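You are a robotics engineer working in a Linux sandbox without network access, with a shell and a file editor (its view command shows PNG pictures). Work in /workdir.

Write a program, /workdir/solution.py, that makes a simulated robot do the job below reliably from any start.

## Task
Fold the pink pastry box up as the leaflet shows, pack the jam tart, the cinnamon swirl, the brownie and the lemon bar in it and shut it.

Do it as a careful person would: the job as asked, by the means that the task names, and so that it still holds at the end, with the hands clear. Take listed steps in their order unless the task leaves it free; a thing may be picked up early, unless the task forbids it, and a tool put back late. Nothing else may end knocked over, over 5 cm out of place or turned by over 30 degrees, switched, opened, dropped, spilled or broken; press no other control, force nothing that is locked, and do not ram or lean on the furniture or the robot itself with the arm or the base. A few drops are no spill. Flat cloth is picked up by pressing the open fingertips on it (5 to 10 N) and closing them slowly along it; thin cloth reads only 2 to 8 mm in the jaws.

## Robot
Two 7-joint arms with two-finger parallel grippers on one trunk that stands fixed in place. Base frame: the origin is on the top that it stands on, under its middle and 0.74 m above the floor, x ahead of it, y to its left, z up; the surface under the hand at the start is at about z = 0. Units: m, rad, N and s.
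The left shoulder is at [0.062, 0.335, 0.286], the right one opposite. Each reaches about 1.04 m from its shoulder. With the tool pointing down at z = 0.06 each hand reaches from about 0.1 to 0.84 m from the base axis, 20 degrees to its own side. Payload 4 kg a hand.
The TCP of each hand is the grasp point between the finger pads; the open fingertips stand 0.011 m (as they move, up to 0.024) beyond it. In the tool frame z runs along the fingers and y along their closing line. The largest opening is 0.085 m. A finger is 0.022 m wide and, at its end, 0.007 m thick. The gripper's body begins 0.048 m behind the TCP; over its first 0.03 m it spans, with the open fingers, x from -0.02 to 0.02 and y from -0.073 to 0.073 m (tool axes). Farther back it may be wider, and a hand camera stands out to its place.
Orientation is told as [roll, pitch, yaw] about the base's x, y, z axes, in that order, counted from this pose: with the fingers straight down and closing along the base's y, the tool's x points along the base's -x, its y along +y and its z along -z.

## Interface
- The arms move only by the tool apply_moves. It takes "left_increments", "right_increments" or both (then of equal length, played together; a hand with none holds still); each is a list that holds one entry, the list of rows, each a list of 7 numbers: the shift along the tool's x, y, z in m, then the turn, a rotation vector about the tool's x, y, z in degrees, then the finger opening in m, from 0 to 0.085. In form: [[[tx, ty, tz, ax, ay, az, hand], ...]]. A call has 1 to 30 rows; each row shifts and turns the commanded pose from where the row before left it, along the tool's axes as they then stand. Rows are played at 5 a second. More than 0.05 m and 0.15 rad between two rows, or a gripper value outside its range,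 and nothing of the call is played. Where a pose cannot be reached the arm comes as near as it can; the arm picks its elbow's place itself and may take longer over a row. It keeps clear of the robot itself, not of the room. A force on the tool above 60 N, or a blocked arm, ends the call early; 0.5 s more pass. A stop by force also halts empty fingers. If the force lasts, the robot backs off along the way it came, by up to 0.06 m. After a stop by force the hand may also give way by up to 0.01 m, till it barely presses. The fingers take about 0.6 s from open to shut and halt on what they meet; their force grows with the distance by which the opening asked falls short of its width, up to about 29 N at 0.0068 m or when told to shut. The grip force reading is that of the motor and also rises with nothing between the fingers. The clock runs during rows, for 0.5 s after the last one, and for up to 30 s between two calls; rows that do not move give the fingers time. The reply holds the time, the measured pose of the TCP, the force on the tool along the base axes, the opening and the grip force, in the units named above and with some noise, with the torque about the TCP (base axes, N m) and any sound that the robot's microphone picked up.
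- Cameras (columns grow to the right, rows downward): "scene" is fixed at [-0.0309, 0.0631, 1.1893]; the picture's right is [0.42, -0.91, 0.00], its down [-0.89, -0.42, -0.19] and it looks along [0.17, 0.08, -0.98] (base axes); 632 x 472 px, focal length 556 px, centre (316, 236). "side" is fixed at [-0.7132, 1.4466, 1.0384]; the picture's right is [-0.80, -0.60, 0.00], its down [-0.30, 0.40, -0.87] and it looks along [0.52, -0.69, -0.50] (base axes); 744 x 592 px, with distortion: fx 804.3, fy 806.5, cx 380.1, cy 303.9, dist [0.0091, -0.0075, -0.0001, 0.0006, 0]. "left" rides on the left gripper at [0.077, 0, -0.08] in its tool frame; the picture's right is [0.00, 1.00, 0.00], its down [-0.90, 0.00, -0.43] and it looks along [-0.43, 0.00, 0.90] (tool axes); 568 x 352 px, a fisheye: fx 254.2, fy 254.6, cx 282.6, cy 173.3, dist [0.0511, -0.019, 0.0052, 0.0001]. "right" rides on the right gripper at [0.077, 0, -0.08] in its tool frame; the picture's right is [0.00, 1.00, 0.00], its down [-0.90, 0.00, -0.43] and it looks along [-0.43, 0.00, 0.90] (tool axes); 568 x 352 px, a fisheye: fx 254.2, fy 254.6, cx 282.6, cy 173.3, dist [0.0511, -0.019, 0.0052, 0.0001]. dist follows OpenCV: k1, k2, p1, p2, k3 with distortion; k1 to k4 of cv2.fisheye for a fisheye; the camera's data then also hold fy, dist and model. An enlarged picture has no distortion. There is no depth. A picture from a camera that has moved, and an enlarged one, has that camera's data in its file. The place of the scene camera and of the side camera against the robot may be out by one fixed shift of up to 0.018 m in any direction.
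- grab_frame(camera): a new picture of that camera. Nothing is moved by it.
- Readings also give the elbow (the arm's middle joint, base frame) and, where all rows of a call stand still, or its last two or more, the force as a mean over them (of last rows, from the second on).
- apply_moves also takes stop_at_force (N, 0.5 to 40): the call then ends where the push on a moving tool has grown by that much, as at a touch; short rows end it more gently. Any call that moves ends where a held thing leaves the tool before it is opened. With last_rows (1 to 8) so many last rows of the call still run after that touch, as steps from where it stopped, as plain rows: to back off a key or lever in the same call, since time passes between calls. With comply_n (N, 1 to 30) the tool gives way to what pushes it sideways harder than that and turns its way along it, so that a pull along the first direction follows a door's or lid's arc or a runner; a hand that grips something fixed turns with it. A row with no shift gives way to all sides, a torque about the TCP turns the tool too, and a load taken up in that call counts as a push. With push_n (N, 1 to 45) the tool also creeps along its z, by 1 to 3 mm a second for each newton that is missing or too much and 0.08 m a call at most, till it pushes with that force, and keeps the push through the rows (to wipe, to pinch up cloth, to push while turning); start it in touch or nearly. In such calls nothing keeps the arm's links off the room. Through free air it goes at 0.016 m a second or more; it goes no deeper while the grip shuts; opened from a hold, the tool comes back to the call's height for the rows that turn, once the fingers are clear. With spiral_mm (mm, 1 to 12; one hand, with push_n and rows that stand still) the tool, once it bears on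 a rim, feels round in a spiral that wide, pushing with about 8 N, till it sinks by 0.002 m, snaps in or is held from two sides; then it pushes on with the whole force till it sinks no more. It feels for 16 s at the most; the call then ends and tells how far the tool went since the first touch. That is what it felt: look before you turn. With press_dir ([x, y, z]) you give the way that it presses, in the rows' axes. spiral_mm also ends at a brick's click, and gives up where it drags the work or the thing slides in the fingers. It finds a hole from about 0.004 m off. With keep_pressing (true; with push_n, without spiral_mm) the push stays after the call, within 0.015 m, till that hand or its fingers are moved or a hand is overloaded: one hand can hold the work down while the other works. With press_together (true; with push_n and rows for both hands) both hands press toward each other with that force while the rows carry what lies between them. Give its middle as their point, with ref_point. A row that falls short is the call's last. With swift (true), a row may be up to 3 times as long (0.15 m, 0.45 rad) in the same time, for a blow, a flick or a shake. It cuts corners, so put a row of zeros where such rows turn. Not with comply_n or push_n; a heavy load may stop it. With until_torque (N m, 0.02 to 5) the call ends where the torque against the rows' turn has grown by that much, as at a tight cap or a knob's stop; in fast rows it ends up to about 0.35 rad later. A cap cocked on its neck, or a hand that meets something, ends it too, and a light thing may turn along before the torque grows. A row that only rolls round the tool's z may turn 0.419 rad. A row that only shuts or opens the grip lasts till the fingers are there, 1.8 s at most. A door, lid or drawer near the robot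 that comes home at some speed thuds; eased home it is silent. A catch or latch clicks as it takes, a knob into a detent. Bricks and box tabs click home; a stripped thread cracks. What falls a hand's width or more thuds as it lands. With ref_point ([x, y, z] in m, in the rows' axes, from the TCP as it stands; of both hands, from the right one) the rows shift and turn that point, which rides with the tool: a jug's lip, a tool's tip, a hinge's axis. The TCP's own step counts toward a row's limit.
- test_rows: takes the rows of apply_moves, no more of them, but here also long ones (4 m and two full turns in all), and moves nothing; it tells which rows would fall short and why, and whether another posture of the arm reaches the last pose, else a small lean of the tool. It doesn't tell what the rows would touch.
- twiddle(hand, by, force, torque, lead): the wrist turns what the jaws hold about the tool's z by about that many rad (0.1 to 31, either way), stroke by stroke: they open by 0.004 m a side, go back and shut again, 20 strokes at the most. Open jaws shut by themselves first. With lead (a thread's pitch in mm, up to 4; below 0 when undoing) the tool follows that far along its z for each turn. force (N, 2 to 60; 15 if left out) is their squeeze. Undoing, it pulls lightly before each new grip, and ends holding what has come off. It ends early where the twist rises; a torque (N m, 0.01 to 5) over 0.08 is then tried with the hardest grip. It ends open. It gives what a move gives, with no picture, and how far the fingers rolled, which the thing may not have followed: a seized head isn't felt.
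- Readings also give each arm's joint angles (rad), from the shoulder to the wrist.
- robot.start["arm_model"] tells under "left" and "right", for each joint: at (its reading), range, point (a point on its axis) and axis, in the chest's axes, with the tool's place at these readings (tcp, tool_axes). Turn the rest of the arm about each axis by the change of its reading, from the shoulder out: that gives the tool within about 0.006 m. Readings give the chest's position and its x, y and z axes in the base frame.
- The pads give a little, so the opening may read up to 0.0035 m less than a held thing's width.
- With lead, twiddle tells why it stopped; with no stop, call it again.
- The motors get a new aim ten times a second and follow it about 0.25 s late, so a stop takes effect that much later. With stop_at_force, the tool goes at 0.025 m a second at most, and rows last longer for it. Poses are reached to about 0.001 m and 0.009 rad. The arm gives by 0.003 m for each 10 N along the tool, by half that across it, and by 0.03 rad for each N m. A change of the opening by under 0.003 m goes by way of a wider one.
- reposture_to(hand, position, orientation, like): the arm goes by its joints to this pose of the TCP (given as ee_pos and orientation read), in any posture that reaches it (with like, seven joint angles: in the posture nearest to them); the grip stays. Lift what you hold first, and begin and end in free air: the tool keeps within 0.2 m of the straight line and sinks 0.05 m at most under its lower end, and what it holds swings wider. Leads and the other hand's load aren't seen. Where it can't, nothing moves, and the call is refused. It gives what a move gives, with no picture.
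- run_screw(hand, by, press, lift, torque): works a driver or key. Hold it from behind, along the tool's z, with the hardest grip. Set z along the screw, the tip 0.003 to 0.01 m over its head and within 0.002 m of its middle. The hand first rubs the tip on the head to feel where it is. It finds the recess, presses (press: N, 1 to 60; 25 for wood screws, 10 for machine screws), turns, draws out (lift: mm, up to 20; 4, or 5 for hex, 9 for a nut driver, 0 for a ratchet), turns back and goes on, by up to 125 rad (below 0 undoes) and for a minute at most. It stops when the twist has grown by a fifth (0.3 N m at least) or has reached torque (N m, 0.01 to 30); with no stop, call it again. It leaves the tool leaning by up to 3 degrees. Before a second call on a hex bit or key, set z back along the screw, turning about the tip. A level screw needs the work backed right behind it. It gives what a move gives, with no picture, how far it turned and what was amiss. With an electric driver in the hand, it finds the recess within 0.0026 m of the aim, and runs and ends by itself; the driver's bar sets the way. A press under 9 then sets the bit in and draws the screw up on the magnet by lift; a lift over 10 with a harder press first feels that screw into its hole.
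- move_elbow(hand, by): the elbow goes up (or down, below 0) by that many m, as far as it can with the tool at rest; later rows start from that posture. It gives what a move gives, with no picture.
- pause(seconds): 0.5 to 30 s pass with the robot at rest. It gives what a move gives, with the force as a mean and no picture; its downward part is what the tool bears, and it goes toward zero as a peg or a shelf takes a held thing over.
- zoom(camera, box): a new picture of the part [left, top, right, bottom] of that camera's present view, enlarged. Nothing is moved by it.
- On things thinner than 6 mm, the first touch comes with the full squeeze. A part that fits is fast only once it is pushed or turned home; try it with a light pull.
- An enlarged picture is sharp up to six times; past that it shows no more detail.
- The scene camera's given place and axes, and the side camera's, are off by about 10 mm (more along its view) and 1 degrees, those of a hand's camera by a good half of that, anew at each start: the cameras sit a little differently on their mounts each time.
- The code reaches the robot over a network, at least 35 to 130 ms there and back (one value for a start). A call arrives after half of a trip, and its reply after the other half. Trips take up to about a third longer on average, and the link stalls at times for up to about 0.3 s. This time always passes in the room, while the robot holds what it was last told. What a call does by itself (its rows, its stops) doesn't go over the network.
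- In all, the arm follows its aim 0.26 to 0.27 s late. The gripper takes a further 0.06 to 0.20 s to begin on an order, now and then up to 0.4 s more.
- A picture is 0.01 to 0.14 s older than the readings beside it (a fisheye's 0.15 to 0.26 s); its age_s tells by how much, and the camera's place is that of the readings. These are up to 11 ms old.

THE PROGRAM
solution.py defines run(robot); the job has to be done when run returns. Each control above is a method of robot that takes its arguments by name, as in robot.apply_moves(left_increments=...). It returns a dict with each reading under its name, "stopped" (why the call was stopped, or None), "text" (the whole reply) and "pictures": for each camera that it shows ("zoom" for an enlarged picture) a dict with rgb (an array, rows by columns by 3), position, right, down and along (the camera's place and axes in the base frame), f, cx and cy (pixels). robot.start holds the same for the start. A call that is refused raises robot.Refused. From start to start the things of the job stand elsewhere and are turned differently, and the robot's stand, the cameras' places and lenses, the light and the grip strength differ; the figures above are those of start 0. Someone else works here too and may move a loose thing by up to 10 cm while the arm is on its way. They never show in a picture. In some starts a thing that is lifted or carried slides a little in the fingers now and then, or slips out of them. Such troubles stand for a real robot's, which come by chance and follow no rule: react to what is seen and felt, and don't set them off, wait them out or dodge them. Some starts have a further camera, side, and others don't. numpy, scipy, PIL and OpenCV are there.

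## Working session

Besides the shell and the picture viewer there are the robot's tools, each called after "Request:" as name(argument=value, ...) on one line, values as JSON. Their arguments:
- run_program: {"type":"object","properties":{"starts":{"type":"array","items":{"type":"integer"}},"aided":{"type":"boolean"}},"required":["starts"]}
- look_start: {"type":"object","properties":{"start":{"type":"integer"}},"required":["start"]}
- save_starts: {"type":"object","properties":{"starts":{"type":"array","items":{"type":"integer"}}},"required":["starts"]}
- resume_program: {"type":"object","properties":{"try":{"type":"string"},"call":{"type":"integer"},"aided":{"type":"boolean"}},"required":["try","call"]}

Start 0 reads:
clock: 0.0
left_ee_pos: [0.5414, 0.0471, 0.3039]
left_orientation: [0.0, 0.0, 0.0]
left_force: [-0.1, 0.6, 0.9]
left_ft_torque: [0.0, -0.01, 0.01]
left_gripper_width: 0.0854
left_gripper_force: 0.0
left_joint angles: [0.367, 0.646, -0.353, 0.99, 0.209, 1.536, 2.482]
left_elbow: [0.2958, 0.2443, 0.6248]
right_ee_pos: [0.4193, -0.412, 0.2905]
right_orientation: [0.0, 0.0, 0.0]
right_force: [-0.4, 0.4, -0.2]
right_ft_torque: [-0.01, -0.01, 0.0]
right_gripper_width: 0.0851
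right_gripper_force: 0.1
right_joint angles: [0.826, 0.45, 1.52, 1.756, -0.457, 1.382, -2.361]
right_elbow: [0.1947, -0.1969, 0.6638]
chest position: [0.0, 0.0002, 0.2858]
chest axes: [[1.0, -0.0004, 0.0], [0.0004, 1.0, 0.0], [0.0, 0.0, 1.0]]
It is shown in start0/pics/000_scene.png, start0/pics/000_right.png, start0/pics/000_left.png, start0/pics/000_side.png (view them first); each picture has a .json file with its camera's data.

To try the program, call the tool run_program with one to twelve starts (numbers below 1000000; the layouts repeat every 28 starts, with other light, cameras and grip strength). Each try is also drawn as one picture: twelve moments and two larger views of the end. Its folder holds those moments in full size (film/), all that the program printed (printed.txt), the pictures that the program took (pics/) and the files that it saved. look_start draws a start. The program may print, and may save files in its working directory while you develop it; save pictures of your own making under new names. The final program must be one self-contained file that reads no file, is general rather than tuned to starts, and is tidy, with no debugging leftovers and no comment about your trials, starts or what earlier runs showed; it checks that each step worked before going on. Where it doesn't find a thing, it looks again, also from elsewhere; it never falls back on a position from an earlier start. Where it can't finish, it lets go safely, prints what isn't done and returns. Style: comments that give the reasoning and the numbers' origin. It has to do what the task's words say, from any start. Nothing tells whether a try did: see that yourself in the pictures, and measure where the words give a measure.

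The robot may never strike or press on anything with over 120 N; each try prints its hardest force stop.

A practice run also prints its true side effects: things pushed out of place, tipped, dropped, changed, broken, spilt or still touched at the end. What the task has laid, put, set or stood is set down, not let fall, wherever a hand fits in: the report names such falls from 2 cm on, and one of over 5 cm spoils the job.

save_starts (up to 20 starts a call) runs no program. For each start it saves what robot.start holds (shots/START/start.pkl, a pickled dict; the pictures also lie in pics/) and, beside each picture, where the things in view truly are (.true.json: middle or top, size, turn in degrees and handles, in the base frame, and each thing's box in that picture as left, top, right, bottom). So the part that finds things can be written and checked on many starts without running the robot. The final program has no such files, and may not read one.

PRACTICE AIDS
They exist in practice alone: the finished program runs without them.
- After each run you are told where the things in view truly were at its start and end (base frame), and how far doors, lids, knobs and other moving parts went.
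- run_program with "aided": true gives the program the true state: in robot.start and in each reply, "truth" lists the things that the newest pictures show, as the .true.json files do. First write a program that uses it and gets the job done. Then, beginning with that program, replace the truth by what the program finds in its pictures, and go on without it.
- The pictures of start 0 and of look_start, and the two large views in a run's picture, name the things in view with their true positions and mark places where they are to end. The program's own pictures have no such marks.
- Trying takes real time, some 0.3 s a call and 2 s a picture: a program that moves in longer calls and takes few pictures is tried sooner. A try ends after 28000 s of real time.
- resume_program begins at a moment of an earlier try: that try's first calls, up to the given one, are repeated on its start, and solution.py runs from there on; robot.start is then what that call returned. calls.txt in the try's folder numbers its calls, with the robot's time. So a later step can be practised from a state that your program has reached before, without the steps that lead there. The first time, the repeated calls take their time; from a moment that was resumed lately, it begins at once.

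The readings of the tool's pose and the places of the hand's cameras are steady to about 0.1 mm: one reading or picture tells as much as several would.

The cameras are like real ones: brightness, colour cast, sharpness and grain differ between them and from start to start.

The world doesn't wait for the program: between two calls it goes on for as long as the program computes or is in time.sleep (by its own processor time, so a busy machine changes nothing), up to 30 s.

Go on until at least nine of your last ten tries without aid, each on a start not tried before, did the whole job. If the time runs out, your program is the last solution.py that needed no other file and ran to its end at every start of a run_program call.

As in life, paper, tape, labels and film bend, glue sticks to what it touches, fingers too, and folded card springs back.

```bash
cd /workdir; ls -laR . | head -50; cat start0/pics/*.json; nproc; free -g; python3 -V; pip list 2>/dev/null
```

```text
.:
total 16
drwxr-xr-x  4 agent agent 4096 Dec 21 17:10 .
drwxr-xr-x 22 root  root  4096 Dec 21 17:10 ..
drwxr-xr-x  2 agent agent 4096 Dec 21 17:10 pics
drwxr-xr-x  3 agent agent 4096 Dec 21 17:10 start0

./pics:
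total 8
drwxr-xr-x 2 agent agent 4096 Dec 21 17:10 .
drwxr-xr-x 4 agent agent 4096 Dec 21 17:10 ..

./start0:
total 12
drwxr-xr-x 3 agent agent 4096 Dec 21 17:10 .
drwxr-xr-x 4 agent agent 4096 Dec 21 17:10 ..
drwxr-xr-x 2 agent agent 4096 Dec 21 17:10 pics

./start0/pics:
total 1448
drwxr-xr-x 2 agent agent   4096 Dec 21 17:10 .
drwxr-xr-x 3 agent agent   4096 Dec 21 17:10 ..
-rw-r--r-- 1 agent agent    269 Jan  1  1970 000_left.json
-rw-r--r-- 1 agent agent 232802 Jan  1  1970 000_left.png
-rw-r--r-- 1 agent agent    270 Jan  1  1970 000_right.json
-rw-r--r-- 1 agent agent 236089 Jan  1  1970 000_right.png
-rw-r--r-- 1 agent agent    198 Jan  1  1970 000_scene.json
-rw-r--r-- 1 agent agent 420443 Jan  1  1970 000_scene.png
-rw-r--r-- 1 agent agent    278 Jan  1  1970 000_side.json
-rw-r--r-- 1 agent agent 563526 Jan  1  1970 000_side.png
{"position": [0.4648, 0.0465, 0.3834], "right": [-0.0013, 1.0, 0.0003], "down": [0.9026, 0.0011, 0.4306], "along": [0.4306, 0.0008, -0.9025], "f": 254.2, "cx": 282.6, "cy": 173.3, "fy": 254.6, "dist": [0.0511, -0.019, 0.0052, 0.0001], "model": "fisheye", "age_s": 0.18}{"position": [0.3424, -0.4116, 0.3703], "right": [-0.001, 1.0, 0.0002], "down": [0.9026, 0.0009, 0.4304], "along": [0.4304, 0.0005, -0.9026], "f": 254.2, "cx": 282.6, "cy": 173.3, "fy": 254.6, "dist": [0.0511, -0.019, 0.0052, 0.0001], "model": "fisheye", "age_s": 0.179}{"position": [-0.0309, 0.0631, 1.1893], "right": [0.4232, -0.906, 0.0], "down": [-0.8895, -0.4155, -0.1901], "along": [0.1722, 0.0804, -0.9818], "f": 555.8, "cx": 316.0, "cy": 236.0, "age_s": 0.036}{"position": [-0.7132, 1.4466, 1.0384], "right": [-0.7969, -0.6041, 0.0], "down": [-0.302, 0.3983, -0.8661], "along": [0.5233, -0.6902, -0.4998], "f": 804.3, "cx": 380.1, "cy": 303.9, "fy": 806.5, "dist": [0.0091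, -0.0075, -0.0001, 0.0006, 0], "model": "radial", "age_s": 0.016}2
               total        used        free      shared  buff/cache   available
Mem:               3           0           3           0           0           3
Swap:              0           0           0
Python 3.13.15
```

View /workdir/start0/pics/000_scene.png

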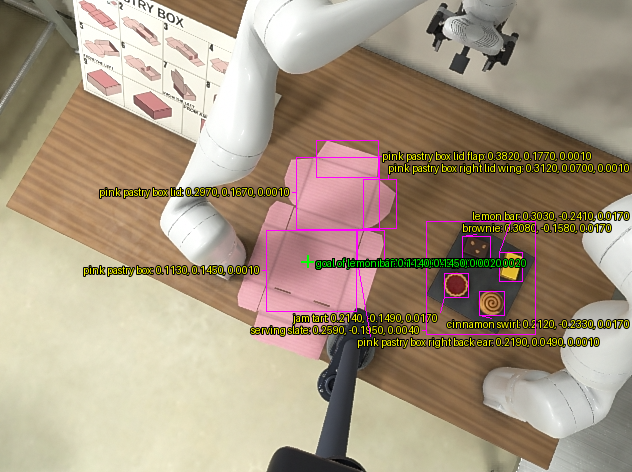

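View /workdir/start0/pics/000_right.png

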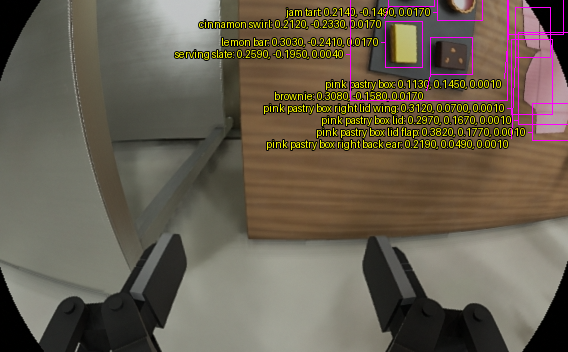

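View /workdir/start0/pics/000_left.png

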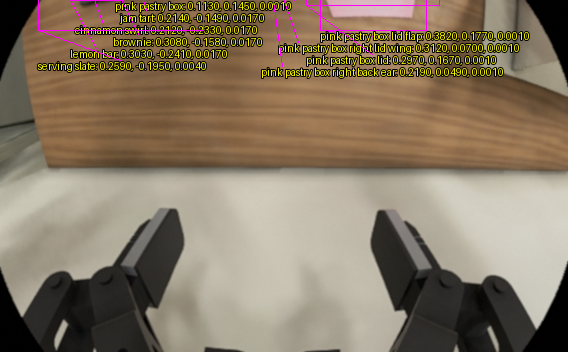

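View /workdir/start0/pics/000_side.png

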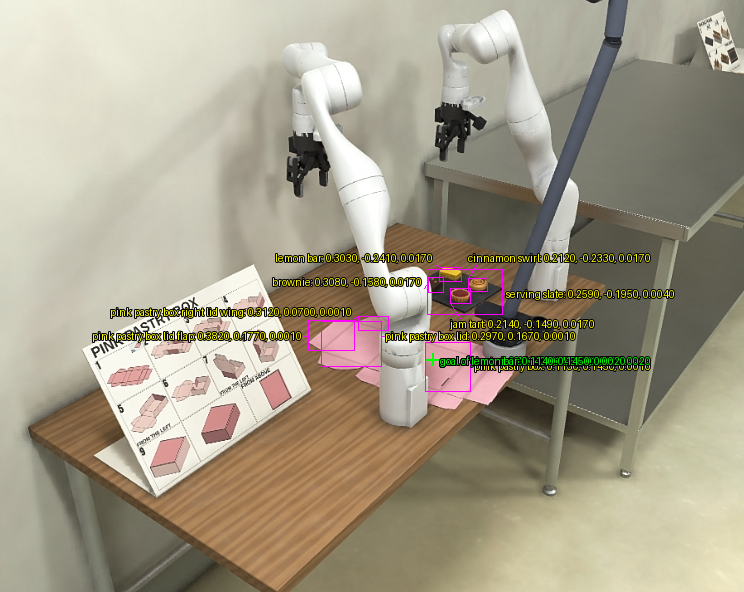

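Request:
save_starts(starts=[0,1,2,3,4,5,6,7,8,9,10,11,12,13])

```text
shots/0: start.pkl, pics/000_scene.true.json, pics/000_right.true.json, pics/000_left.true.json, pics/000_side.true.json
shots/1: start.pkl, pics/000_scene.true.json, pics/000_right.true.json, pics/000_left.true.json, pics/000_side.true.json
shots/2: start.pkl, pics/000_scene.true.json, pics/000_right.true.json, pics/000_left.true.json, pics/000_side.true.json
shots/3: start.pkl, pics/000_scene.true.json, pics/000_right.true.json, pics/000_left.true.json, pics/000_side.true.json
shots/4: start.pkl, pics/000_scene.true.json, pics/000_right.true.json, pics/000_left.true.json, pics/000_side.true.json
shots/5: start.pkl, pics/000_scene.true.json, pics/000_right.true.json, pics/000_left.true.json, pics/000_side.true.json
shots/6: start.pkl, pics/000_scene.true.json, pics/000_right.true.json, pics/000_left.true.json, pics/000_side.true.json
shots/7: start.pkl, pics/000_scene.true.json, pics/000_right.true.json, pics/000_left.true.json, pics/000_side.true.json
shots/8: start.pkl, pics/000_scene.true.json, pics/000_right.true.json, pics/000_left.true.json, pics/000_side.true.json
shots/9: start.pkl, pics/000_scene.true.json, pics/000_right.true.json, pics/000_left.true.json, pics/000_side.true.json
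shots/10: start.pkl, pics/000_scene.true.json, pics/000_right.true.json, pics/000_left.true.json, pics/000_side.true.json
shots/11: start.pkl, pics/000_scene.true.json, pics/000_right.true.json, pics/000_left.true.json, pics/000_side.true.json
shots/12: start.pkl, pics/000_scene.true.json, pics/000_right.true.json, pics/000_left.true.json, pics/000_side.true.json
shots/13: start.pkl, pics/000_scene.true.json, pics/000_right.true.json, pics/000_left.true.json, pics/000_side.true.json
```

```bash
cd /workdir; ls -R shots | head -40; ls pics | head; cat shots/0/*/*scene*.true.json 2>/dev/null || find . -name "*.true.json" | head
```

```text
shots:
0
1
10
11
12
13
2
3
4
5
6
7
8
9

shots/0:
pics
start.pkl

shots/0/pics:
000_left.json
000_left.png
000_left.true.json
000_right.json
000_right.png
000_right.true.json
000_scene.json
000_scene.png
000_scene.true.json
000_side.json
000_side.png
000_side.true.json

shots/1:
pics
start.pkl

shots/1/pics:
000_left.json
{"time_s": 0.0, "things": [{"name": "pink pastry box", "centre": [0.113, 0.145, 0.001], "size": [0.162, 0.134, 0.002], "yaw": -83.0, "tilt": 0, "foot_top_z": [0.0, 0.002], "box": [266, 230, 356, 311]}, {"name": "jam tart", "centre": [0.214, -0.149, 0.017], "size": [0.051, 0.051, 0.018], "yaw": -94.0, "tilt": 0, "foot_top_z": [0.008, 0.026], "box": [444, 273, 468, 297]}, {"name": "pink pastry box inside", "top": [0.114, 0.145, 0.002], "size": [0.136, 0.101], "yaw": -83.0}, {"name": "cinnamon swirl", "centre": [0.212, -0.233, 0.017], "size": [0.05, 0.05, 0.018], "yaw": -54.0, "tilt": 0, "foot_top_z": [0.008, 0.027], "box": [479, 291, 504, 315]}, {"name": "brownie", "centre": [0.308, -0.158, 0.017], "size": [0.05, 0.04, 0.018], "yaw": -86.0, "tilt": 0, "foot_top_z": [0.008, 0.026], "box": [462, 236, 490, 261]}, {"name": "lemon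 bar", "centre": [0.303, -0.241, 0.017], "size": [0.054, 0.034, 0.018], "yaw": -174.0, "tilt": 0, "foot_top_z": [0.008, 0.026], "box": [499, 252, 522, 281]}, {"name": "pink pastry box lid flap", "centre": [0.382, 0.177, 0.001], "handles": [[0.398, 0.179, 0.001]], "moves": "turns", "axis": [0.12, -0.99, 0.0], "pivot": [0.36, 0.175, 0.001], "now": -0.0, "shut_open": [90.0, 0.0], "box": [316, 140, 378, 177]}, {"name": "pink pastry box right lid wing", "centre": [0.312, 0.07, 0.001], "handles": [[0.327, 0.053, 0.001]], "moves": "turns", "axis": [-0.99, -0.12, 0.0], "pivot": [0.306, 0.09, 0.001], "now": 0.0, "shut_open": [90.0, 0.0], "box": [363, 179, 396, 228]}, {"name": "serving slate", "centre": [0.259, -0.195, 0.004], "size": [0.17, 0.19, 0.008], "yaw": -94.0, "tilt": 0, "foot_top_z": [0.0, 0.008], "box": [426, 221, 535, 334]}, {"name": "pink pastry box lid", "centre": [0.297, 0.167, 0.001], "moves": "turns", "axis": [0.12, -0.99, 0.0], "pivot": [0.234, 0.16, 0.001], "now": -0.0, "shut_open": [90.0, 0.0], "box": [296, 157, 379, 229]}, {"name": "pink pastry box right back ear", "centre": [0.219, 0.049, 0.001], "handles": [[0.241, 0.056, 0.001]], "moves": "turns", "axis": [0.12, -0.99, 0.0], "pivot": [0.19, 0.045, 0.001], "now": 0.0, "shut_open": [90.0, 0.0], "box": [357, 230, 384, 261]}]}
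```

```bash
cd /workdir; cat > /tmp/a.py <<'E'
import json,glob,pickle
for s in range(14):
    seen={}
    for f in sorted(glob.glob(f'shots/{s}/pics/*.true.json')):
        for t in json.load(open(f))['things']:
            seen[t['name']]=t
    print('---',s)
    for n,t in seen.items():
        t=dict(t); t.pop('box',None); t.pop('name')
        if s<2 or 'moves' not in t: print(n,t)
st=pickle.load(open('shots/0/start.pkl','rb'))
for k,v in st.items():
    if k!='pictures': print(k,v)
E
python3 /tmp/a.py
python3 - <<'E'
from PIL import Image
ims=[Image.open(f'/workdir/shots/{s}/pics/000_scene.png') for s in range(12)]
print([i.size for i in ims])
W=Image.new('RGB',(640*3,480*2))
for k in range(2):
    W=Image.new('RGB',(640*3,480*2))
    for i in range(6): W.paste(ims[k*6+i],((i%3)*640,(i//3)*480))
    W.save(f'/tmp/m{k}.png')
E
```

```text
--- 0
pink pastry box {'centre': [0.113, 0.145, 0.001], 'size': [0.162, 0.134, 0.002], 'yaw': -83.0, 'tilt': 0, 'foot_top_z': [0.0, 0.002]}
jam tart {'centre': [0.214, -0.149, 0.017], 'size': [0.051, 0.051, 0.018], 'yaw': -94.0, 'tilt': 0, 'foot_top_z': [0.008, 0.026]}
pink pastry box inside {'top': [0.114, 0.145, 0.002], 'size': [0.136, 0.101], 'yaw': -83.0}
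cinnamon swirl {'centre': [0.212, -0.233, 0.017], 'size': [0.05, 0.05, 0.018], 'yaw': -54.0, 'tilt': 0, 'foot_top_z': [0.008, 0.027]}
brownie {'centre': [0.308, -0.158, 0.017], 'size': [0.05, 0.04, 0.018], 'yaw': -86.0, 'tilt': 0, 'foot_top_z': [0.008, 0.026]}
lemon bar {'centre': [0.303, -0.241, 0.017], 'size': [0.054, 0.034, 0.018], 'yaw': -174.0, 'tilt': 0, 'foot_top_z': [0.008, 0.026]}
pink pastry box lid flap {'centre': [0.382, 0.177, 0.001], 'handles': [[0.398, 0.179, 0.001]], 'moves': 'turns', 'axis': [0.12, -0.99, 0.0], 'pivot': [0.36, 0.175, 0.001], 'now': -0.0, 'shut_open': [90.0, 0.0]}
pink pastry box right lid wing {'centre': [0.312, 0.07, 0.001], 'handles': [[0.327, 0.053, 0.001]], 'moves': 'turns', 'axis': [-0.99, -0.12, 0.0], 'pivot': [0.306, 0.09, 0.001], 'now': 0.0, 'shut_open': [90.0, 0.0]}
serving slate {'centre': [0.259, -0.195, 0.004], 'size': [0.17, 0.19, 0.008], 'yaw': -94.0, 'tilt': 0, 'foot_top_z': [0.0, 0.008]}
pink pastry box lid {'centre': [0.297, 0.167, 0.001], 'moves': 'turns', 'axis': [0.12, -0.99, 0.0], 'pivot': [0.234, 0.16, 0.001], 'now': -0.0, 'shut_open': [90.0, 0.0]}
pink pastry box right back ear {'centre': [0.219, 0.049, 0.001], 'handles': [[0.241, 0.056, 0.001]], 'moves': 'turns', 'axis': [0.12, -0.99, 0.0], 'pivot': [0.19, 0.045, 0.001], 'now': 0.0, 'shut_open': [90.0, 0.0]}
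--- 1
pink pastry box {'centre': [0.118, -0.16, 0.001], 'size': [0.162, 0.134, 0.002], 'yaw': 34.0, 'tilt': 0, 'foot_top_z': [0.0, 0.002]}
jam tart {'centre': [0.264, -0.563, 0.017], 'size': [0.051, 0.051, 0.018], 'yaw': 172.0, 'tilt': 0, 'foot_top_z': [0.008, 0.026]}
pink pastry box inside {'top': [0.117, -0.159, 0.002], 'size': [0.136, 0.101], 'yaw': 34.0}
cinnamon swirl {'centre': [0.18, -0.555, 0.017], 'size': [0.05, 0.05, 0.018], 'yaw': -148.0, 'tilt': 0, 'foot_top_z': [0.008, 0.027]}
brownie {'centre': [0.248, -0.656, 0.017], 'size': [0.05, 0.04, 0.018], 'yaw': 180.0, 'tilt': 0, 'foot_top_z': [0.008, 0.026]}
lemon bar {'centre': [0.166, -0.646, 0.017], 'size': [0.054, 0.034, 0.018], 'yaw': 92.0, 'tilt': 0, 'foot_top_z': [0.008, 0.026]}
pastry box leaflet {'centre': [0.506, 0.181, 0.133], 'size': [0.42, 0.193, 0.265], 'yaw': -87.0, 'tilt': 0, 'foot_top_z': [0.0, 0.265]}
pink pastry box right side {'centre': [0.208, -0.1, 0.001], 'moves': 'turns', 'axis': [0.55, -0.83, 0.0], 'pivot': [0.185, -0.115, 0.001], 'now': -0.0, 'shut_open': [90.0, 0.0]}
pink pastry box right front ear {'centre': [0.26, -0.179, 0.001], 'handles': [[0.269, -0.2, 0.001]], 'moves': 'turns', 'axis': [-0.83, -0.55, 0.0], 'pivot': [0.244, -0.154, 0.001], 'now': -0.0, 'shut_open': [90.0, 0.0]}
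pink pastry box right back ear {'centre': [0.156, -0.023, 0.001], 'handles': [[0.14, -0.007, 0.001]], 'moves': 'turns', 'axis': [0.83, 0.55, 0.0], 'pivot': [0.173, -0.046, 0.001], 'now': 0.0, 'shut_open': [90.0, 0.0]}
serving slate {'centre': [0.216, -0.604, 0.004], 'size': [0.17, 0.19, 0.008], 'yaw': 172.0, 'tilt': 0, 'foot_top_z': [0.0, 0.008]}
pink pastry box front wall {'centre': [0.17, -0.239, 0.001], 'moves': 'turns', 'axis': [-0.83, -0.55, 0.0], 'pivot': [0.155, -0.216, 0.001], 'now': -0.0, 'shut_open': [90.0, 0.0]}
pink pastry box right lid wing {'centre': [0.096, 0.051, 0.001], 'handles': [[0.104, 0.072, 0.001]], 'moves': 'turns', 'axis': [0.55, -0.83, 0.0], 'pivot': [0.08, 0.037, 0.001], 'now': 0.0, 'shut_open': [90.0, 0.0]}
pink pastry box wall top {'centre': [0.186, -0.263, 0.001], 'moves': 'turns', 'axis': [-0.83, -0.55, 0.0], 'pivot': [0.185, -0.261, 0.001], 'now': -0.0, 'shut_open': [90.0, 0.0]}
pink pastry box inner wall {'centre': [0.202, -0.287, 0.001], 'handles': [[0.212, -0.303, 0.001]], 'moves': 'turns', 'axis': [-0.83, -0.55, 0.0], 'pivot': [0.187, -0.265, 0.001], 'now': -0.0, 'shut_open': [90.0, 0.0]}
pink pastry box back wall {'centre': [0.066, -0.082, 0.001], 'moves': 'turns', 'axis': [0.83, 0.55, 0.0], 'pivot': [0.081, -0.104, 0.001], 'now': -0.0, 'shut_open': [90.0, 0.0]}
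--- 2
pink pastry box {'centre': [0.302, -0.317, 0.001], 'size': [0.162, 0.134, 0.002], 'yaw': -97.0, 'tilt': 0, 'foot_top_z': [0.0, 0.002]}
jam tart {'centre': [0.162, -0.609, 0.017], 'size': [0.051, 0.051, 0.018], 'yaw': -85.0, 'tilt': 0, 'foot_top_z': [0.008, 0.026]}
pink pastry box inside {'top': [0.303, -0.317, 0.002], 'size': [0.136, 0.101], 'yaw': -97.0}
cinnamon swirl {'centre': [0.174, -0.692, 0.017], 'size': [0.05, 0.05, 0.018], 'yaw': -45.0, 'tilt': 0, 'foot_top_z': [0.008, 0.027]}
brownie {'centre': [0.256, -0.602, 0.017], 'size': [0.05, 0.04, 0.018], 'yaw': -77.0, 'tilt': 0, 'foot_top_z': [0.008, 0.026]}
lemon bar {'centre': [0.266, -0.684, 0.017], 'size': [0.054, 0.034, 0.018], 'yaw': -165.0, 'tilt': 0, 'foot_top_z': [0.008, 0.026]}
pastry box leaflet {'centre': [0.472, 0.173, 0.133], 'size': [0.42, 0.193, 0.265], 'yaw': -88.0, 'tilt': 0, 'foot_top_z': [0.0, 0.265]}
serving slate {'centre': [0.214, -0.646, 0.004], 'size': [0.17, 0.19, 0.008], 'yaw': -85.0, 'tilt': 0, 'foot_top_z': [0.0, 0.008]}
--- 3
pink pastry box {'centre': [0.12, 0.17, 0.001], 'size': [0.162, 0.134, 0.002], 'yaw': -2.0, 'tilt': 0, 'foot_top_z': [0.0, 0.002]}
jam tart {'centre': [0.312, -0.17, 0.017], 'size': [0.051, 0.051, 0.018], 'yaw': -134.0, 'tilt': 0, 'foot_top_z': [0.008, 0.026]}
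pink pastry box inside {'top': [0.12, 0.171, 0.002], 'size': [0.136, 0.101], 'yaw': -2.0}
cinnamon swirl {'centre': [0.257, -0.234, 0.017], 'size': [0.05, 0.05, 0.018], 'yaw': -94.0, 'tilt': 0, 'foot_top_z': [0.008, 0.027]}
brownie {'centre': [0.378, -0.237, 0.017], 'size': [0.05, 0.04, 0.018], 'yaw': -126.0, 'tilt': 0, 'foot_top_z': [0.008, 0.026]}
lemon bar {'centre': [0.322, -0.298, 0.017], 'size': [0.054, 0.034, 0.018], 'yaw': 146.0, 'tilt': 0, 'foot_top_z': [0.008, 0.026]}
serving slate {'centre': [0.318, -0.234, 0.004], 'size': [0.17, 0.19, 0.008], 'yaw': -134.0, 'tilt': 0, 'foot_top_z': [0.0, 0.008]}
--- 4
pink pastry box {'centre': [0.197, 0.054, 0.001], 'size': [0.162, 0.134, 0.002], 'yaw': -91.0, 'tilt': 0, 'foot_top_z': [0.0, 0.002]}
jam tart {'centre': [0.215, -0.234, 0.017], 'size': [0.051, 0.051, 0.018], 'yaw': -68.0, 'tilt': 0, 'foot_top_z': [0.008, 0.026]}
pink pastry box inside {'top': [0.198, 0.054, 0.002], 'size': [0.136, 0.101], 'yaw': -91.0}
cinnamon swirl {'centre': [0.25, -0.31, 0.017], 'size': [0.05, 0.05, 0.018], 'yaw': -28.0, 'tilt': 0, 'foot_top_z': [0.008, 0.027]}
brownie {'centre': [0.302, -0.2, 0.017], 'size': [0.05, 0.04, 0.018], 'yaw': -60.0, 'tilt': 0, 'foot_top_z': [0.008, 0.026]}
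lemon bar {'centre': [0.336, -0.276, 0.017], 'size': [0.054, 0.034, 0.018], 'yaw': -148.0, 'tilt': 0, 'foot_top_z': [0.008, 0.026]}
serving slate {'centre': [0.275, -0.254, 0.004], 'size': [0.17, 0.19, 0.008], 'yaw': -68.0, 'tilt': 0, 'foot_top_z': [0.0, 0.008]}
--- 5
pink pastry box {'centre': [0.15, 0.088, 0.001], 'size': [0.162, 0.134, 0.002], 'yaw': -96.0, 'tilt': 0, 'foot_top_z': [0.0, 0.002]}
jam tart {'centre': [0.218, -0.304, 0.017], 'size': [0.051, 0.051, 0.018], 'yaw': -82.0, 'tilt': 0, 'foot_top_z': [0.008, 0.026]}
pink pastry box inside {'top': [0.152, 0.088, 0.002], 'size': [0.136, 0.101], 'yaw': -96.0}
cinnamon swirl {'centre': [0.233, -0.387, 0.017], 'size': [0.05, 0.05, 0.018], 'yaw': -42.0, 'tilt': 0, 'foot_top_z': [0.008, 0.027]}
brownie {'centre': [0.311, -0.294, 0.017], 'size': [0.05, 0.04, 0.018], 'yaw': -74.0, 'tilt': 0, 'foot_top_z': [0.008, 0.026]}
lemon bar {'centre': [0.324, -0.376, 0.017], 'size': [0.054, 0.034, 0.018], 'yaw': -162.0, 'tilt': 0, 'foot_top_z': [0.008, 0.026]}
serving slate {'centre': [0.271, -0.34, 0.004], 'size': [0.17, 0.19, 0.008], 'yaw': -82.0, 'tilt': 0, 'foot_top_z': [0.0, 0.008]}
--- 6
pink pastry box {'centre': [0.214, -0.008, 0.001], 'size': [0.162, 0.134, 0.002], 'yaw': -92.0, 'tilt': 0, 'foot_top_z': [0.0, 0.002]}
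jam tart {'centre': [0.354, -0.253, 0.018], 'size': [0.051, 0.051, 0.018], 'yaw': 130.0, 'tilt': 0, 'foot_top_z': [0.009, 0.027]}
pink pastry box inside {'top': [0.215, -0.008, 0.002], 'size': [0.136, 0.101], 'yaw': -92.0}
cinnamon swirl {'centre': [0.297, -0.191, 0.019], 'size': [0.05, 0.05, 0.018], 'yaw': 170.0, 'tilt': 0, 'foot_top_z': [0.009, 0.028]}
brownie {'centre': [0.28, -0.311, 0.018], 'size': [0.05, 0.04, 0.018], 'yaw': 138.0, 'tilt': 0, 'foot_top_z': [0.008, 0.027]}
lemon bar {'centre': [0.225, -0.249, 0.018], 'size': [0.054, 0.034, 0.018], 'yaw': 50.0, 'tilt': 0, 'foot_top_z': [0.009, 0.027]}
serving slate {'centre': [0.29, -0.251, 0.005], 'size': [0.17, 0.19, 0.008], 'yaw': 130.0, 'tilt': 0, 'foot_top_z': [0.0, 0.01]}
--- 7
pink pastry box {'centre': [0.222, 0.17, 0.001], 'size': [0.162, 0.134, 0.002], 'yaw': -122.0, 'tilt': 0, 'foot_top_z': [0.0, 0.002]}
jam tart {'centre': [0.288, -0.164, 0.017], 'size': [0.051, 0.051, 0.018], 'yaw': -105.0, 'tilt': 0, 'foot_top_z': [0.008, 0.026]}
pink pastry box inside {'top': [0.223, 0.17, 0.002], 'size': [0.136, 0.101], 'yaw': -122.0}
cinnamon swirl {'centre': [0.27, -0.246, 0.017], 'size': [0.05, 0.05, 0.018], 'yaw': -65.0, 'tilt': 0, 'foot_top_z': [0.008, 0.027]}
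brownie {'centre': [0.378, -0.19, 0.017], 'size': [0.05, 0.04, 0.018], 'yaw': -97.0, 'tilt': 0, 'foot_top_z': [0.008, 0.026]}
lemon bar {'centre': [0.359, -0.271, 0.017], 'size': [0.054, 0.034, 0.018], 'yaw': 175.0, 'tilt': 0, 'foot_top_z': [0.008, 0.026]}
serving slate {'centre': [0.323, -0.217, 0.004], 'size': [0.17, 0.19, 0.008], 'yaw': -105.0, 'tilt': 0, 'foot_top_z': [0.0, 0.008]}
--- 8
pink pastry box {'centre': [0.385, 0.121, 0.001], 'size': [0.162, 0.134, 0.002], 'yaw': -154.0, 'tilt': 0, 'foot_top_z': [0.0, 0.002]}
jam tart {'centre': [0.235, -0.275, 0.017], 'size': [0.051, 0.051, 0.018], 'yaw': 27.0, 'tilt': 0, 'foot_top_z': [0.008, 0.026]}
pink pastry box inside {'top': [0.385, 0.12, 0.002], 'size': [0.136, 0.101], 'yaw': -154.0}
cinnamon swirl {'centre': [0.309, -0.234, 0.017], 'size': [0.05, 0.05, 0.018], 'yaw': 67.0, 'tilt': 0, 'foot_top_z': [0.008, 0.027]}
brownie {'centre': [0.195, -0.19, 0.017], 'size': [0.05, 0.04, 0.018], 'yaw': 35.0, 'tilt': 0, 'foot_top_z': [0.008, 0.026]}
lemon bar {'centre': [0.268, -0.151, 0.017], 'size': [0.054, 0.034, 0.018], 'yaw': -53.0, 'tilt': 0, 'foot_top_z': [0.008, 0.026]}
--- 9
pink pastry box {'centre': [0.163, 0.117, 0.001], 'size': [0.162, 0.134, 0.002], 'yaw': -107.0, 'tilt': 0, 'foot_top_z': [0.0, 0.002]}
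jam tart {'centre': [0.219, -0.152, 0.017], 'size': [0.051, 0.051, 0.018], 'yaw': 82.0, 'tilt': 1, 'foot_top_z': [0.008, 0.027]}
pink pastry box inside {'top': [0.164, 0.117, 0.002], 'size': [0.136, 0.101], 'yaw': -107.0}
cinnamon swirl {'centre': [0.227, -0.068, 0.019], 'size': [0.05, 0.05, 0.018], 'yaw': 122.0, 'tilt': 1, 'foot_top_z': [0.009, 0.028]}
brownie {'centre': [0.127, -0.137, 0.018], 'size': [0.05, 0.04, 0.018], 'yaw': 90.0, 'tilt': 1, 'foot_top_z': [0.008, 0.027]}
lemon bar {'centre': [0.136, -0.055, 0.019], 'size': [0.054, 0.034, 0.018], 'yaw': 2.0, 'tilt': 1, 'foot_top_z': [0.009, 0.028]}
serving slate {'centre': [0.178, -0.104, 0.005], 'size': [0.17, 0.19, 0.008], 'yaw': 82.0, 'tilt': 1, 'foot_top_z': [0.0, 0.01]}
--- 10
pink pastry box {'centre': [0.136, 0.159, 0.001], 'size': [0.162, 0.134, 0.002], 'yaw': -127.0, 'tilt': 0, 'foot_top_z': [0.0, 0.002]}
jam tart {'centre': [0.176, -0.207, 0.017], 'size': [0.051, 0.051, 0.018], 'yaw': 88.0, 'tilt': 0, 'foot_top_z': [0.008, 0.026]}
pink pastry box inside {'top': [0.137, 0.159, 0.002], 'size': [0.136, 0.101], 'yaw': -127.0}
cinnamon swirl {'centre': [0.175, -0.123, 0.017], 'size': [0.05, 0.05, 0.018], 'yaw': 128.0, 'tilt': 0, 'foot_top_z': [0.008, 0.027]}
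brownie {'centre': [0.082, -0.201, 0.017], 'size': [0.05, 0.04, 0.018], 'yaw': 96.0, 'tilt': 0, 'foot_top_z': [0.008, 0.026]}
lemon bar {'centre': [0.083, -0.118, 0.017], 'size': [0.054, 0.034, 0.018], 'yaw': 8.0, 'tilt': 0, 'foot_top_z': [0.008, 0.026]}
serving slate {'centre': [0.13, -0.163, 0.004], 'size': [0.17, 0.19, 0.008], 'yaw': 88.0, 'tilt': 0, 'foot_top_z': [0.0, 0.008]}
--- 11
pink pastry box {'centre': [0.246, 0.163, 0.001], 'size': [0.162, 0.134, 0.002], 'yaw': 44.0, 'tilt': 0, 'foot_top_z': [0.0, 0.002]}
jam tart {'centre': [0.261, -0.271, 0.017], 'size': [0.051, 0.051, 0.018], 'yaw': 24.0, 'tilt': 0, 'foot_top_z': [0.008, 0.026]}
pink pastry box inside {'top': [0.245, 0.164, 0.002], 'size': [0.136, 0.101], 'yaw': 44.0}
cinnamon swirl {'centre': [0.336, -0.234, 0.017], 'size': [0.05, 0.05, 0.018], 'yaw': 64.0, 'tilt': 0, 'foot_top_z': [0.008, 0.027]}
brownie {'centre': [0.224, -0.185, 0.017], 'size': [0.05, 0.04, 0.018], 'yaw': 32.0, 'tilt': 0, 'foot_top_z': [0.008, 0.026]}
lemon bar {'centre': [0.299, -0.149, 0.017], 'size': [0.054, 0.034, 0.018], 'yaw': -56.0, 'tilt': 0, 'foot_top_z': [0.008, 0.026]}
serving slate {'centre': [0.28, -0.211, 0.004], 'size': [0.17, 0.19, 0.008], 'yaw': 24.0, 'tilt': 0, 'foot_top_z': [0.0, 0.008]}
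--- 12
pink pastry box {'centre': [0.195, 0.081, 0.001], 'size': [0.162, 0.134, 0.002], 'yaw': 40.0, 'tilt': 0, 'foot_top_z': [0.0, 0.002]}
jam tart {'centre': [0.278, -0.342, 0.017], 'size': [0.051, 0.051, 0.018], 'yaw': 50.0, 'tilt': 0, 'foot_top_z': [0.008, 0.026]}
pink pastry box inside {'top': [0.194, 0.082, 0.002], 'size': [0.136, 0.101], 'yaw': 40.0}
cinnamon swirl {'centre': [0.33, -0.275, 0.017], 'size': [0.05, 0.05, 0.018], 'yaw': 90.0, 'tilt': 0, 'foot_top_z': [0.008, 0.027]}
brownie {'centre': [0.208, -0.279, 0.017], 'size': [0.05, 0.04, 0.018], 'yaw': 58.0, 'tilt': 0, 'foot_top_z': [0.008, 0.026]}
lemon bar {'centre': [0.26, -0.215, 0.017], 'size': [0.054, 0.034, 0.018], 'yaw': -30.0, 'tilt': 0, 'foot_top_z': [0.008, 0.026]}
serving slate {'centre': [0.269, -0.279, 0.004], 'size': [0.17, 0.19, 0.008], 'yaw': 50.0, 'tilt': 0, 'foot_top_z': [0.0, 0.008]}
--- 13
pink pastry box {'centre': [0.289, 0.04, 0.001], 'size': [0.162, 0.134, 0.002], 'yaw': -66.0, 'tilt': 0, 'foot_top_z': [0.0, 0.002]}
jam tart {'centre': [0.324, -0.26, 0.017], 'size': [0.051, 0.051, 0.018], 'yaw': 139.0, 'tilt': 0, 'foot_top_z': [0.008, 0.026]}
pink pastry box inside {'top': [0.29, 0.041, 0.002], 'size': [0.136, 0.101], 'yaw': -66.0}
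cinnamon swirl {'centre': [0.258, -0.208, 0.017], 'size': [0.05, 0.05, 0.018], 'yaw': 179.0, 'tilt': 0, 'foot_top_z': [0.008, 0.027]}
brownie {'centre': [0.261, -0.33, 0.017], 'size': [0.05, 0.04, 0.018], 'yaw': 147.0, 'tilt': 0, 'foot_top_z': [0.008, 0.026]}
lemon bar {'centre': [0.197, -0.277, 0.017], 'size': [0.054, 0.034, 0.018], 'yaw': 59.0, 'tilt': 0, 'foot_top_z': [0.008, 0.026]}
stopped None
text clock: 0.0
left_ee_pos: [0.5414, 0.0471, 0.3039]
left_orientation: [0.0, 0.0, 0.0]
left_force: [-0.1, 0.6, 0.9]
left_ft_torque: [0.0, -0.01, 0.01]
left_gripper_width: 0.0854
left_gripper_force: 0.0
left_joint angles: [0.367, 0.646, -0.353, 0.99, 0.209, 1.536, 2.482]
left_elbow: [0.2958, 0.2443, 0.6248]
right_ee_pos: [0.4193, -0.412, 0.2905]
right_orientation: [0.0, 0.0, 0.0]
right_force: [-0.4, 0.4, -0.2]
right_ft_torque: [-0.01, -0.01, 0.0]
right_gripper_width: 0.0851
right_gripper_force: 0.1
right_joint angles: [0.826, 0.45, 1.52, 1.756, -0.457, 1.382, -2.361]
right_elbow: [0.1947, -0.1969, 0.6638]
chest position: [0.0, 0.0002, 0.2858]
chest axes: [[1.0, -0.0004, 0.0], [0.0004, 1.0, 0.0], [0.0, 0.0, 1.0]]
clock 0.0
left_ee_pos [0.5414, 0.0471, 0.3039]
left_orientation [0.0, 0.0, 0.0]
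left_force [-0.1, 0.6, 0.9]
left_ft_torque [0.0, -0.01, 0.01]
left_gripper_width 0.0854
left_gripper_force 0.0
left_joint angles [0.367, 0.646, -0.353, 0.99, 0.209, 1.536, 2.482]
left_elbow [0.2958, 0.2443, 0.6248]
right_ee_pos [0.4193, -0.412, 0.2905]
right_orientation [0.0, 0.0, 0.0]
right_force [-0.4, 0.4, -0.2]
right_ft_torque [-0.01, -0.01, 0.0]
right_gripper_width 0.0851
right_gripper_force 0.1
right_joint angles [0.826, 0.45, 1.52, 1.756, -0.457, 1.382, -2.361]
right_elbow [0.1947, -0.1969, 0.6638]
chest position [0.0, 0.0002, 0.2858]
chest axes [[1.0, -0.0004, 0.0], [0.0004, 1.0, 0.0], [0.0, 0.0, 1.0]]
arm_model {'left': {'at': [0.36704, 0.64647, -0.35203, 0.98995, 0.20944, 1.53554, 2.48221], 'range': [[-3.05433, 3.05433], [-2.19911, 2.19911], [-3.05433, 3.05433], [0.03491, 2.53073], [-3.05433, 3.05433], [-2.04204, 2.04204], [-3.05433, 3.05433]], 'point': [[0.06, 0.33, -0.1283], [0.0619, 0.335, 0.0], [0.1825, 0.2955, 0.168], [0.297, 0.2451, 0.3372], [0.4578, 0.1124, 0.3313], [0.5414, 0.0474, 0.3276], [0.5414, 0.0473, 0.1601]], 'axis': [[0.0, 0.0, -1.0], [0.3589, 0.9334, 0.0], [0.5623, -0.2162, 0.7982], [0.5937, 0.7774, -0.2077], [0.7898, -0.6124, -0.0348], [0.6128, 0.7902, 0.0001], [0.0004, -0.0002, -1.0]], 'slides': [False, False, False, False, False, False, False], 'tcp': [0.5414, 0.0472, 0.0181], 'tool_axes': [[-1.0, 0.0003, -0.0004], [0.0003, 1.0, -0.0002], [0.0004, -0.0002, -1.0]]}, 'right': {'at': [0.82606, 0.4496, 1.52018, 1.7565, -0.4578, 1.38178, -2.36108], 'range': [[-3.05433, 3.05433], [-2.19911, 2.19911], [-3.05433, 3.05433], [0.03491, 2.53073], [-3.05433, 3.05433], [-2.04204, 2.04204], [-3.05433, 3.05433]], 'point': [[0.06, -0.33, -0.1283], [0.064, -0.3336, 0.0], [0.1306, -0.2707, 0.1895], [0.1962, -0.1991, 0.3762], [0.3453, -0.3387, 0.3343], [0.4193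, -0.4119, 0.3144], [0.4194, -0.4117, 0.1469]], 'axis': [[0.0, 0.0, 1.0], [-0.7353, 0.6778, 0.0], [-0.2946, -0.3195, -0.9006], [0.5725, 0.6956, -0.4341], [-0.6976, 0.6914, 0.1879], [0.7039, 0.7103, 0.0], [-0.0001, 0.0, 1.0]], 'slides': [False, False, False, False, False, False, False], 'tcp': [0.4195, -0.4117, 0.0049], 'tool_axes': [[-1.0, 0.0004, -0.0001], [0.0004, 1.0, 0.0], [0.0001, 0.0, -1.0]]}}
[(632, 472), (632, 472), (632, 472), (632, 472), (632, 472), (632, 472), (632, 472), (632, 472), (632, 472), (632, 472), (632, 472), (632, 472)]
```

View /tmp/m0.png

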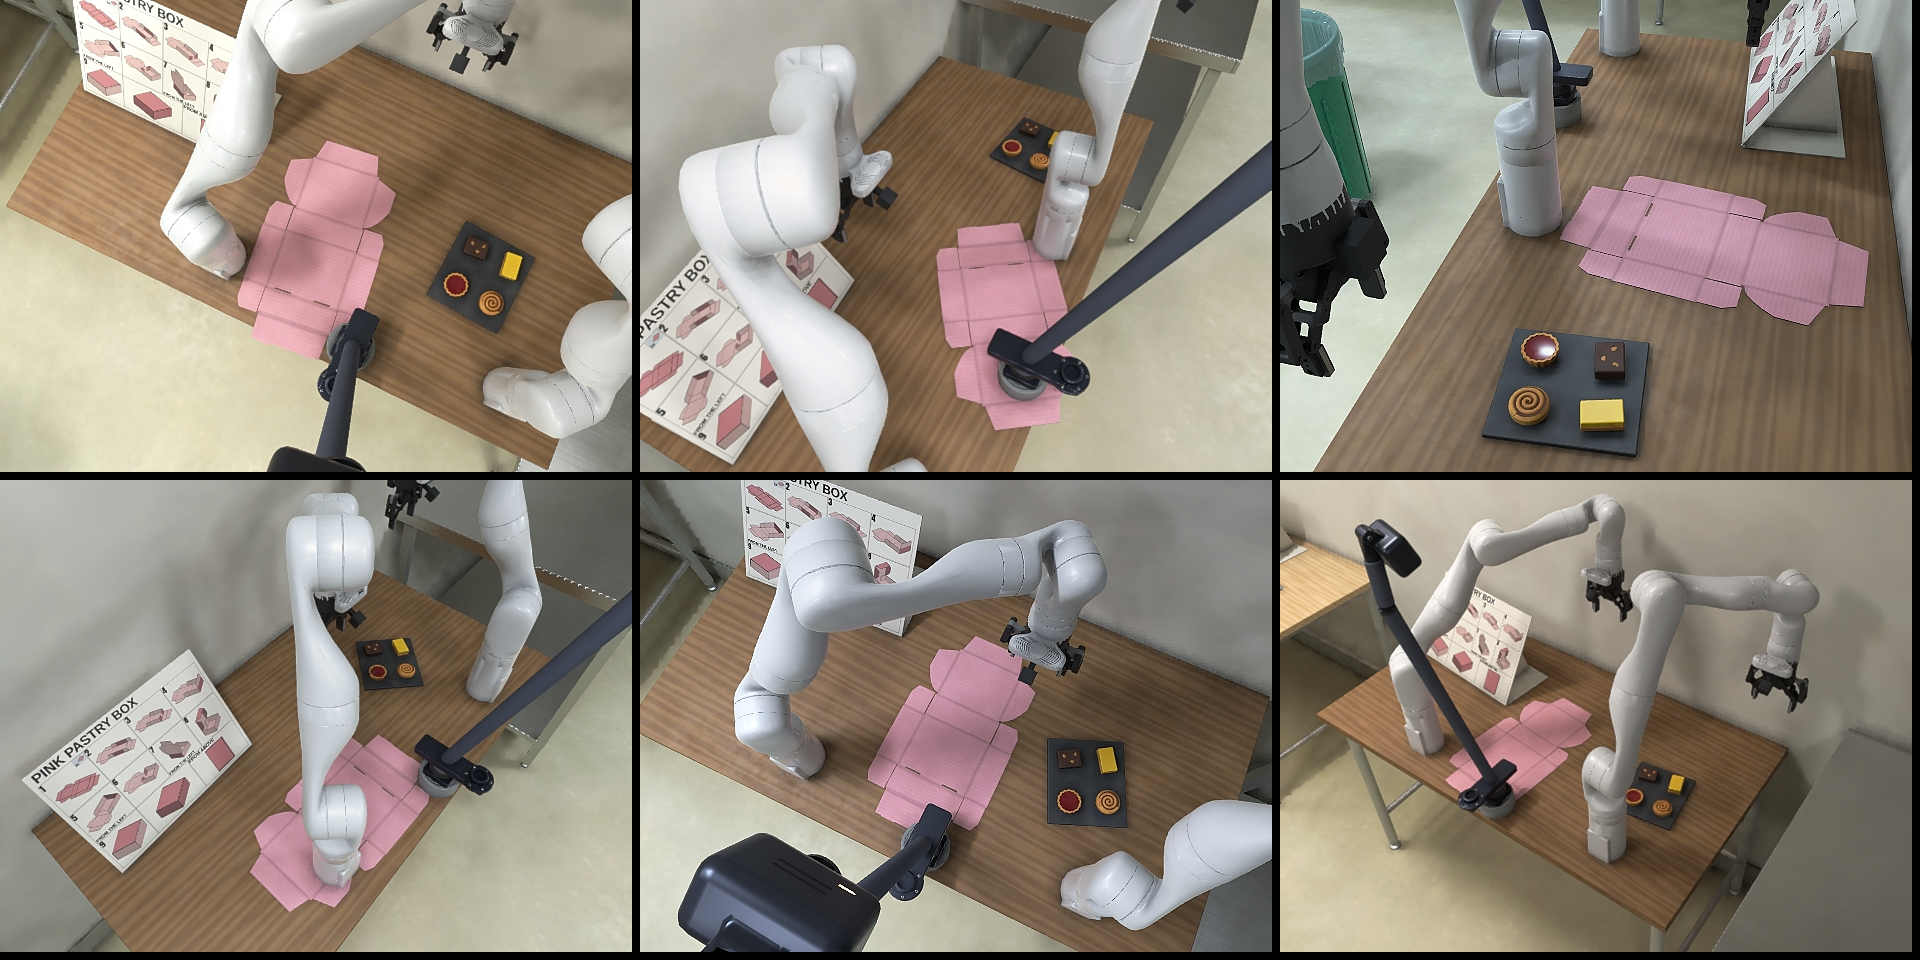

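View /tmp/m1.png

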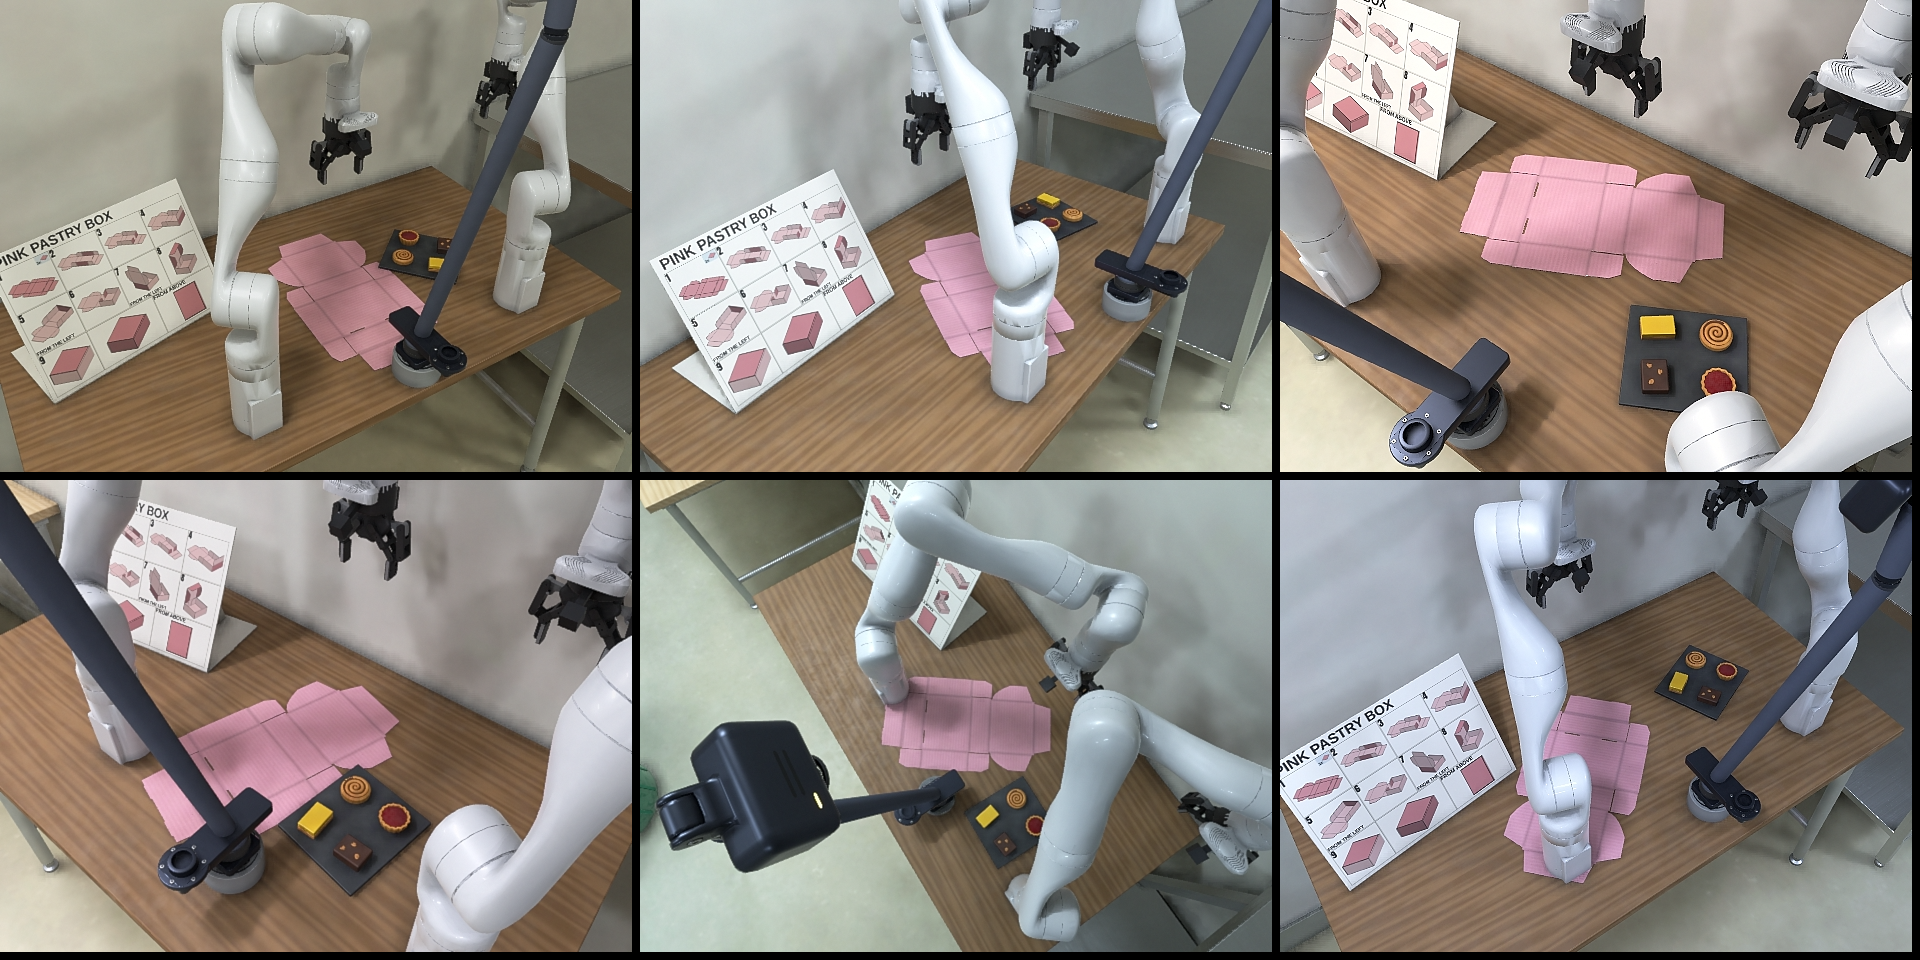

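Request:
save_starts(starts=[14,15,16,17,18,19,20,21,22,23,24,25,26,27])

```text
shots/14: start.pkl, pics/000_scene.true.json, pics/000_right.true.json, pics/000_left.true.json, pics/000_side.true.json
shots/15: start.pkl, pics/000_scene.true.json, pics/000_right.true.json, pics/000_left.true.json, pics/000_side.true.json
shots/16: start.pkl, pics/000_scene.true.json, pics/000_right.true.json, pics/000_left.true.json, pics/000_side.true.json
shots/17: start.pkl, pics/000_scene.true.json, pics/000_right.true.json, pics/000_left.true.json, pics/000_side.true.json
shots/18: start.pkl, pics/000_scene.true.json, pics/000_right.true.json, pics/000_left.true.json, pics/000_side.true.json
shots/19: start.pkl, pics/000_scene.true.json, pics/000_right.true.json, pics/000_left.true.json, pics/000_side.true.json
shots/20: start.pkl, pics/000_scene.true.json, pics/000_right.true.json, pics/000_left.true.json, pics/000_side.true.json
shots/21: start.pkl, pics/000_scene.true.json, pics/000_right.true.json, pics/000_left.true.json, pics/000_side.true.json
shots/22: start.pkl, pics/000_scene.true.json, pics/000_right.true.json, pics/000_left.true.json, pics/000_side.true.json
shots/23: start.pkl, pics/000_scene.true.json, pics/000_right.true.json, pics/000_left.true.json, pics/000_side.true.json
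shots/24: start.pkl, pics/000_scene.true.json, pics/000_right.true.json, pics/000_left.true.json, pics/000_side.true.json
shots/25: start.pkl, pics/000_scene.true.json, pics/000_right.true.json, pics/000_left.true.json, pics/000_side.true.json
shots/26: start.pkl, pics/000_scene.true.json, pics/000_right.true.json, pics/000_left.true.json, pics/000_side.true.json
shots/27: start.pkl, pics/000_scene.true.json, pics/000_right.true.json, pics/000_left.true.json, pics/000_side.true.json
```

```bash
cd /workdir; cat > solution.py <<'E'
import numpy as np, json
def run(robot):
    print(json.dumps(robot.start.get("truth"),indent=0)[:200])
    print([k for k in robot.start.keys()])
    print([a for a in dir(robot) if not a.startswith('_')])
    for box in ([0,170,230,415],[0,230,80,310],[50,215,130,295],[90,195,170,275],[130,185,210,265],[10,280,90,360],[60,260,140,340],[100,240,180,320],[140,220,220,300],[30,330,110,410],[85,295,165,375],[140,260,220,340]):
        r=robot.zoom(camera="scene",box=box)
        print(r["text"], r["pictures"]["zoom"]["rgb"].shape)
    print(json.dumps(r.get("truth")))
E
python3 - <<'E'
from PIL import Image
for k in range(3):
    W=Image.new('RGB',(640*3,480*2))
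    for i in range(6):
        s=12+k*6+i
        if s<28: W.paste(Image.open(f'/workdir/shots/{s}/pics/000_scene.png'),((i%3)*640,(i//3)*480))
    W.save(f'/tmp/m{k}.png')
E
```

```text
(no output)
```

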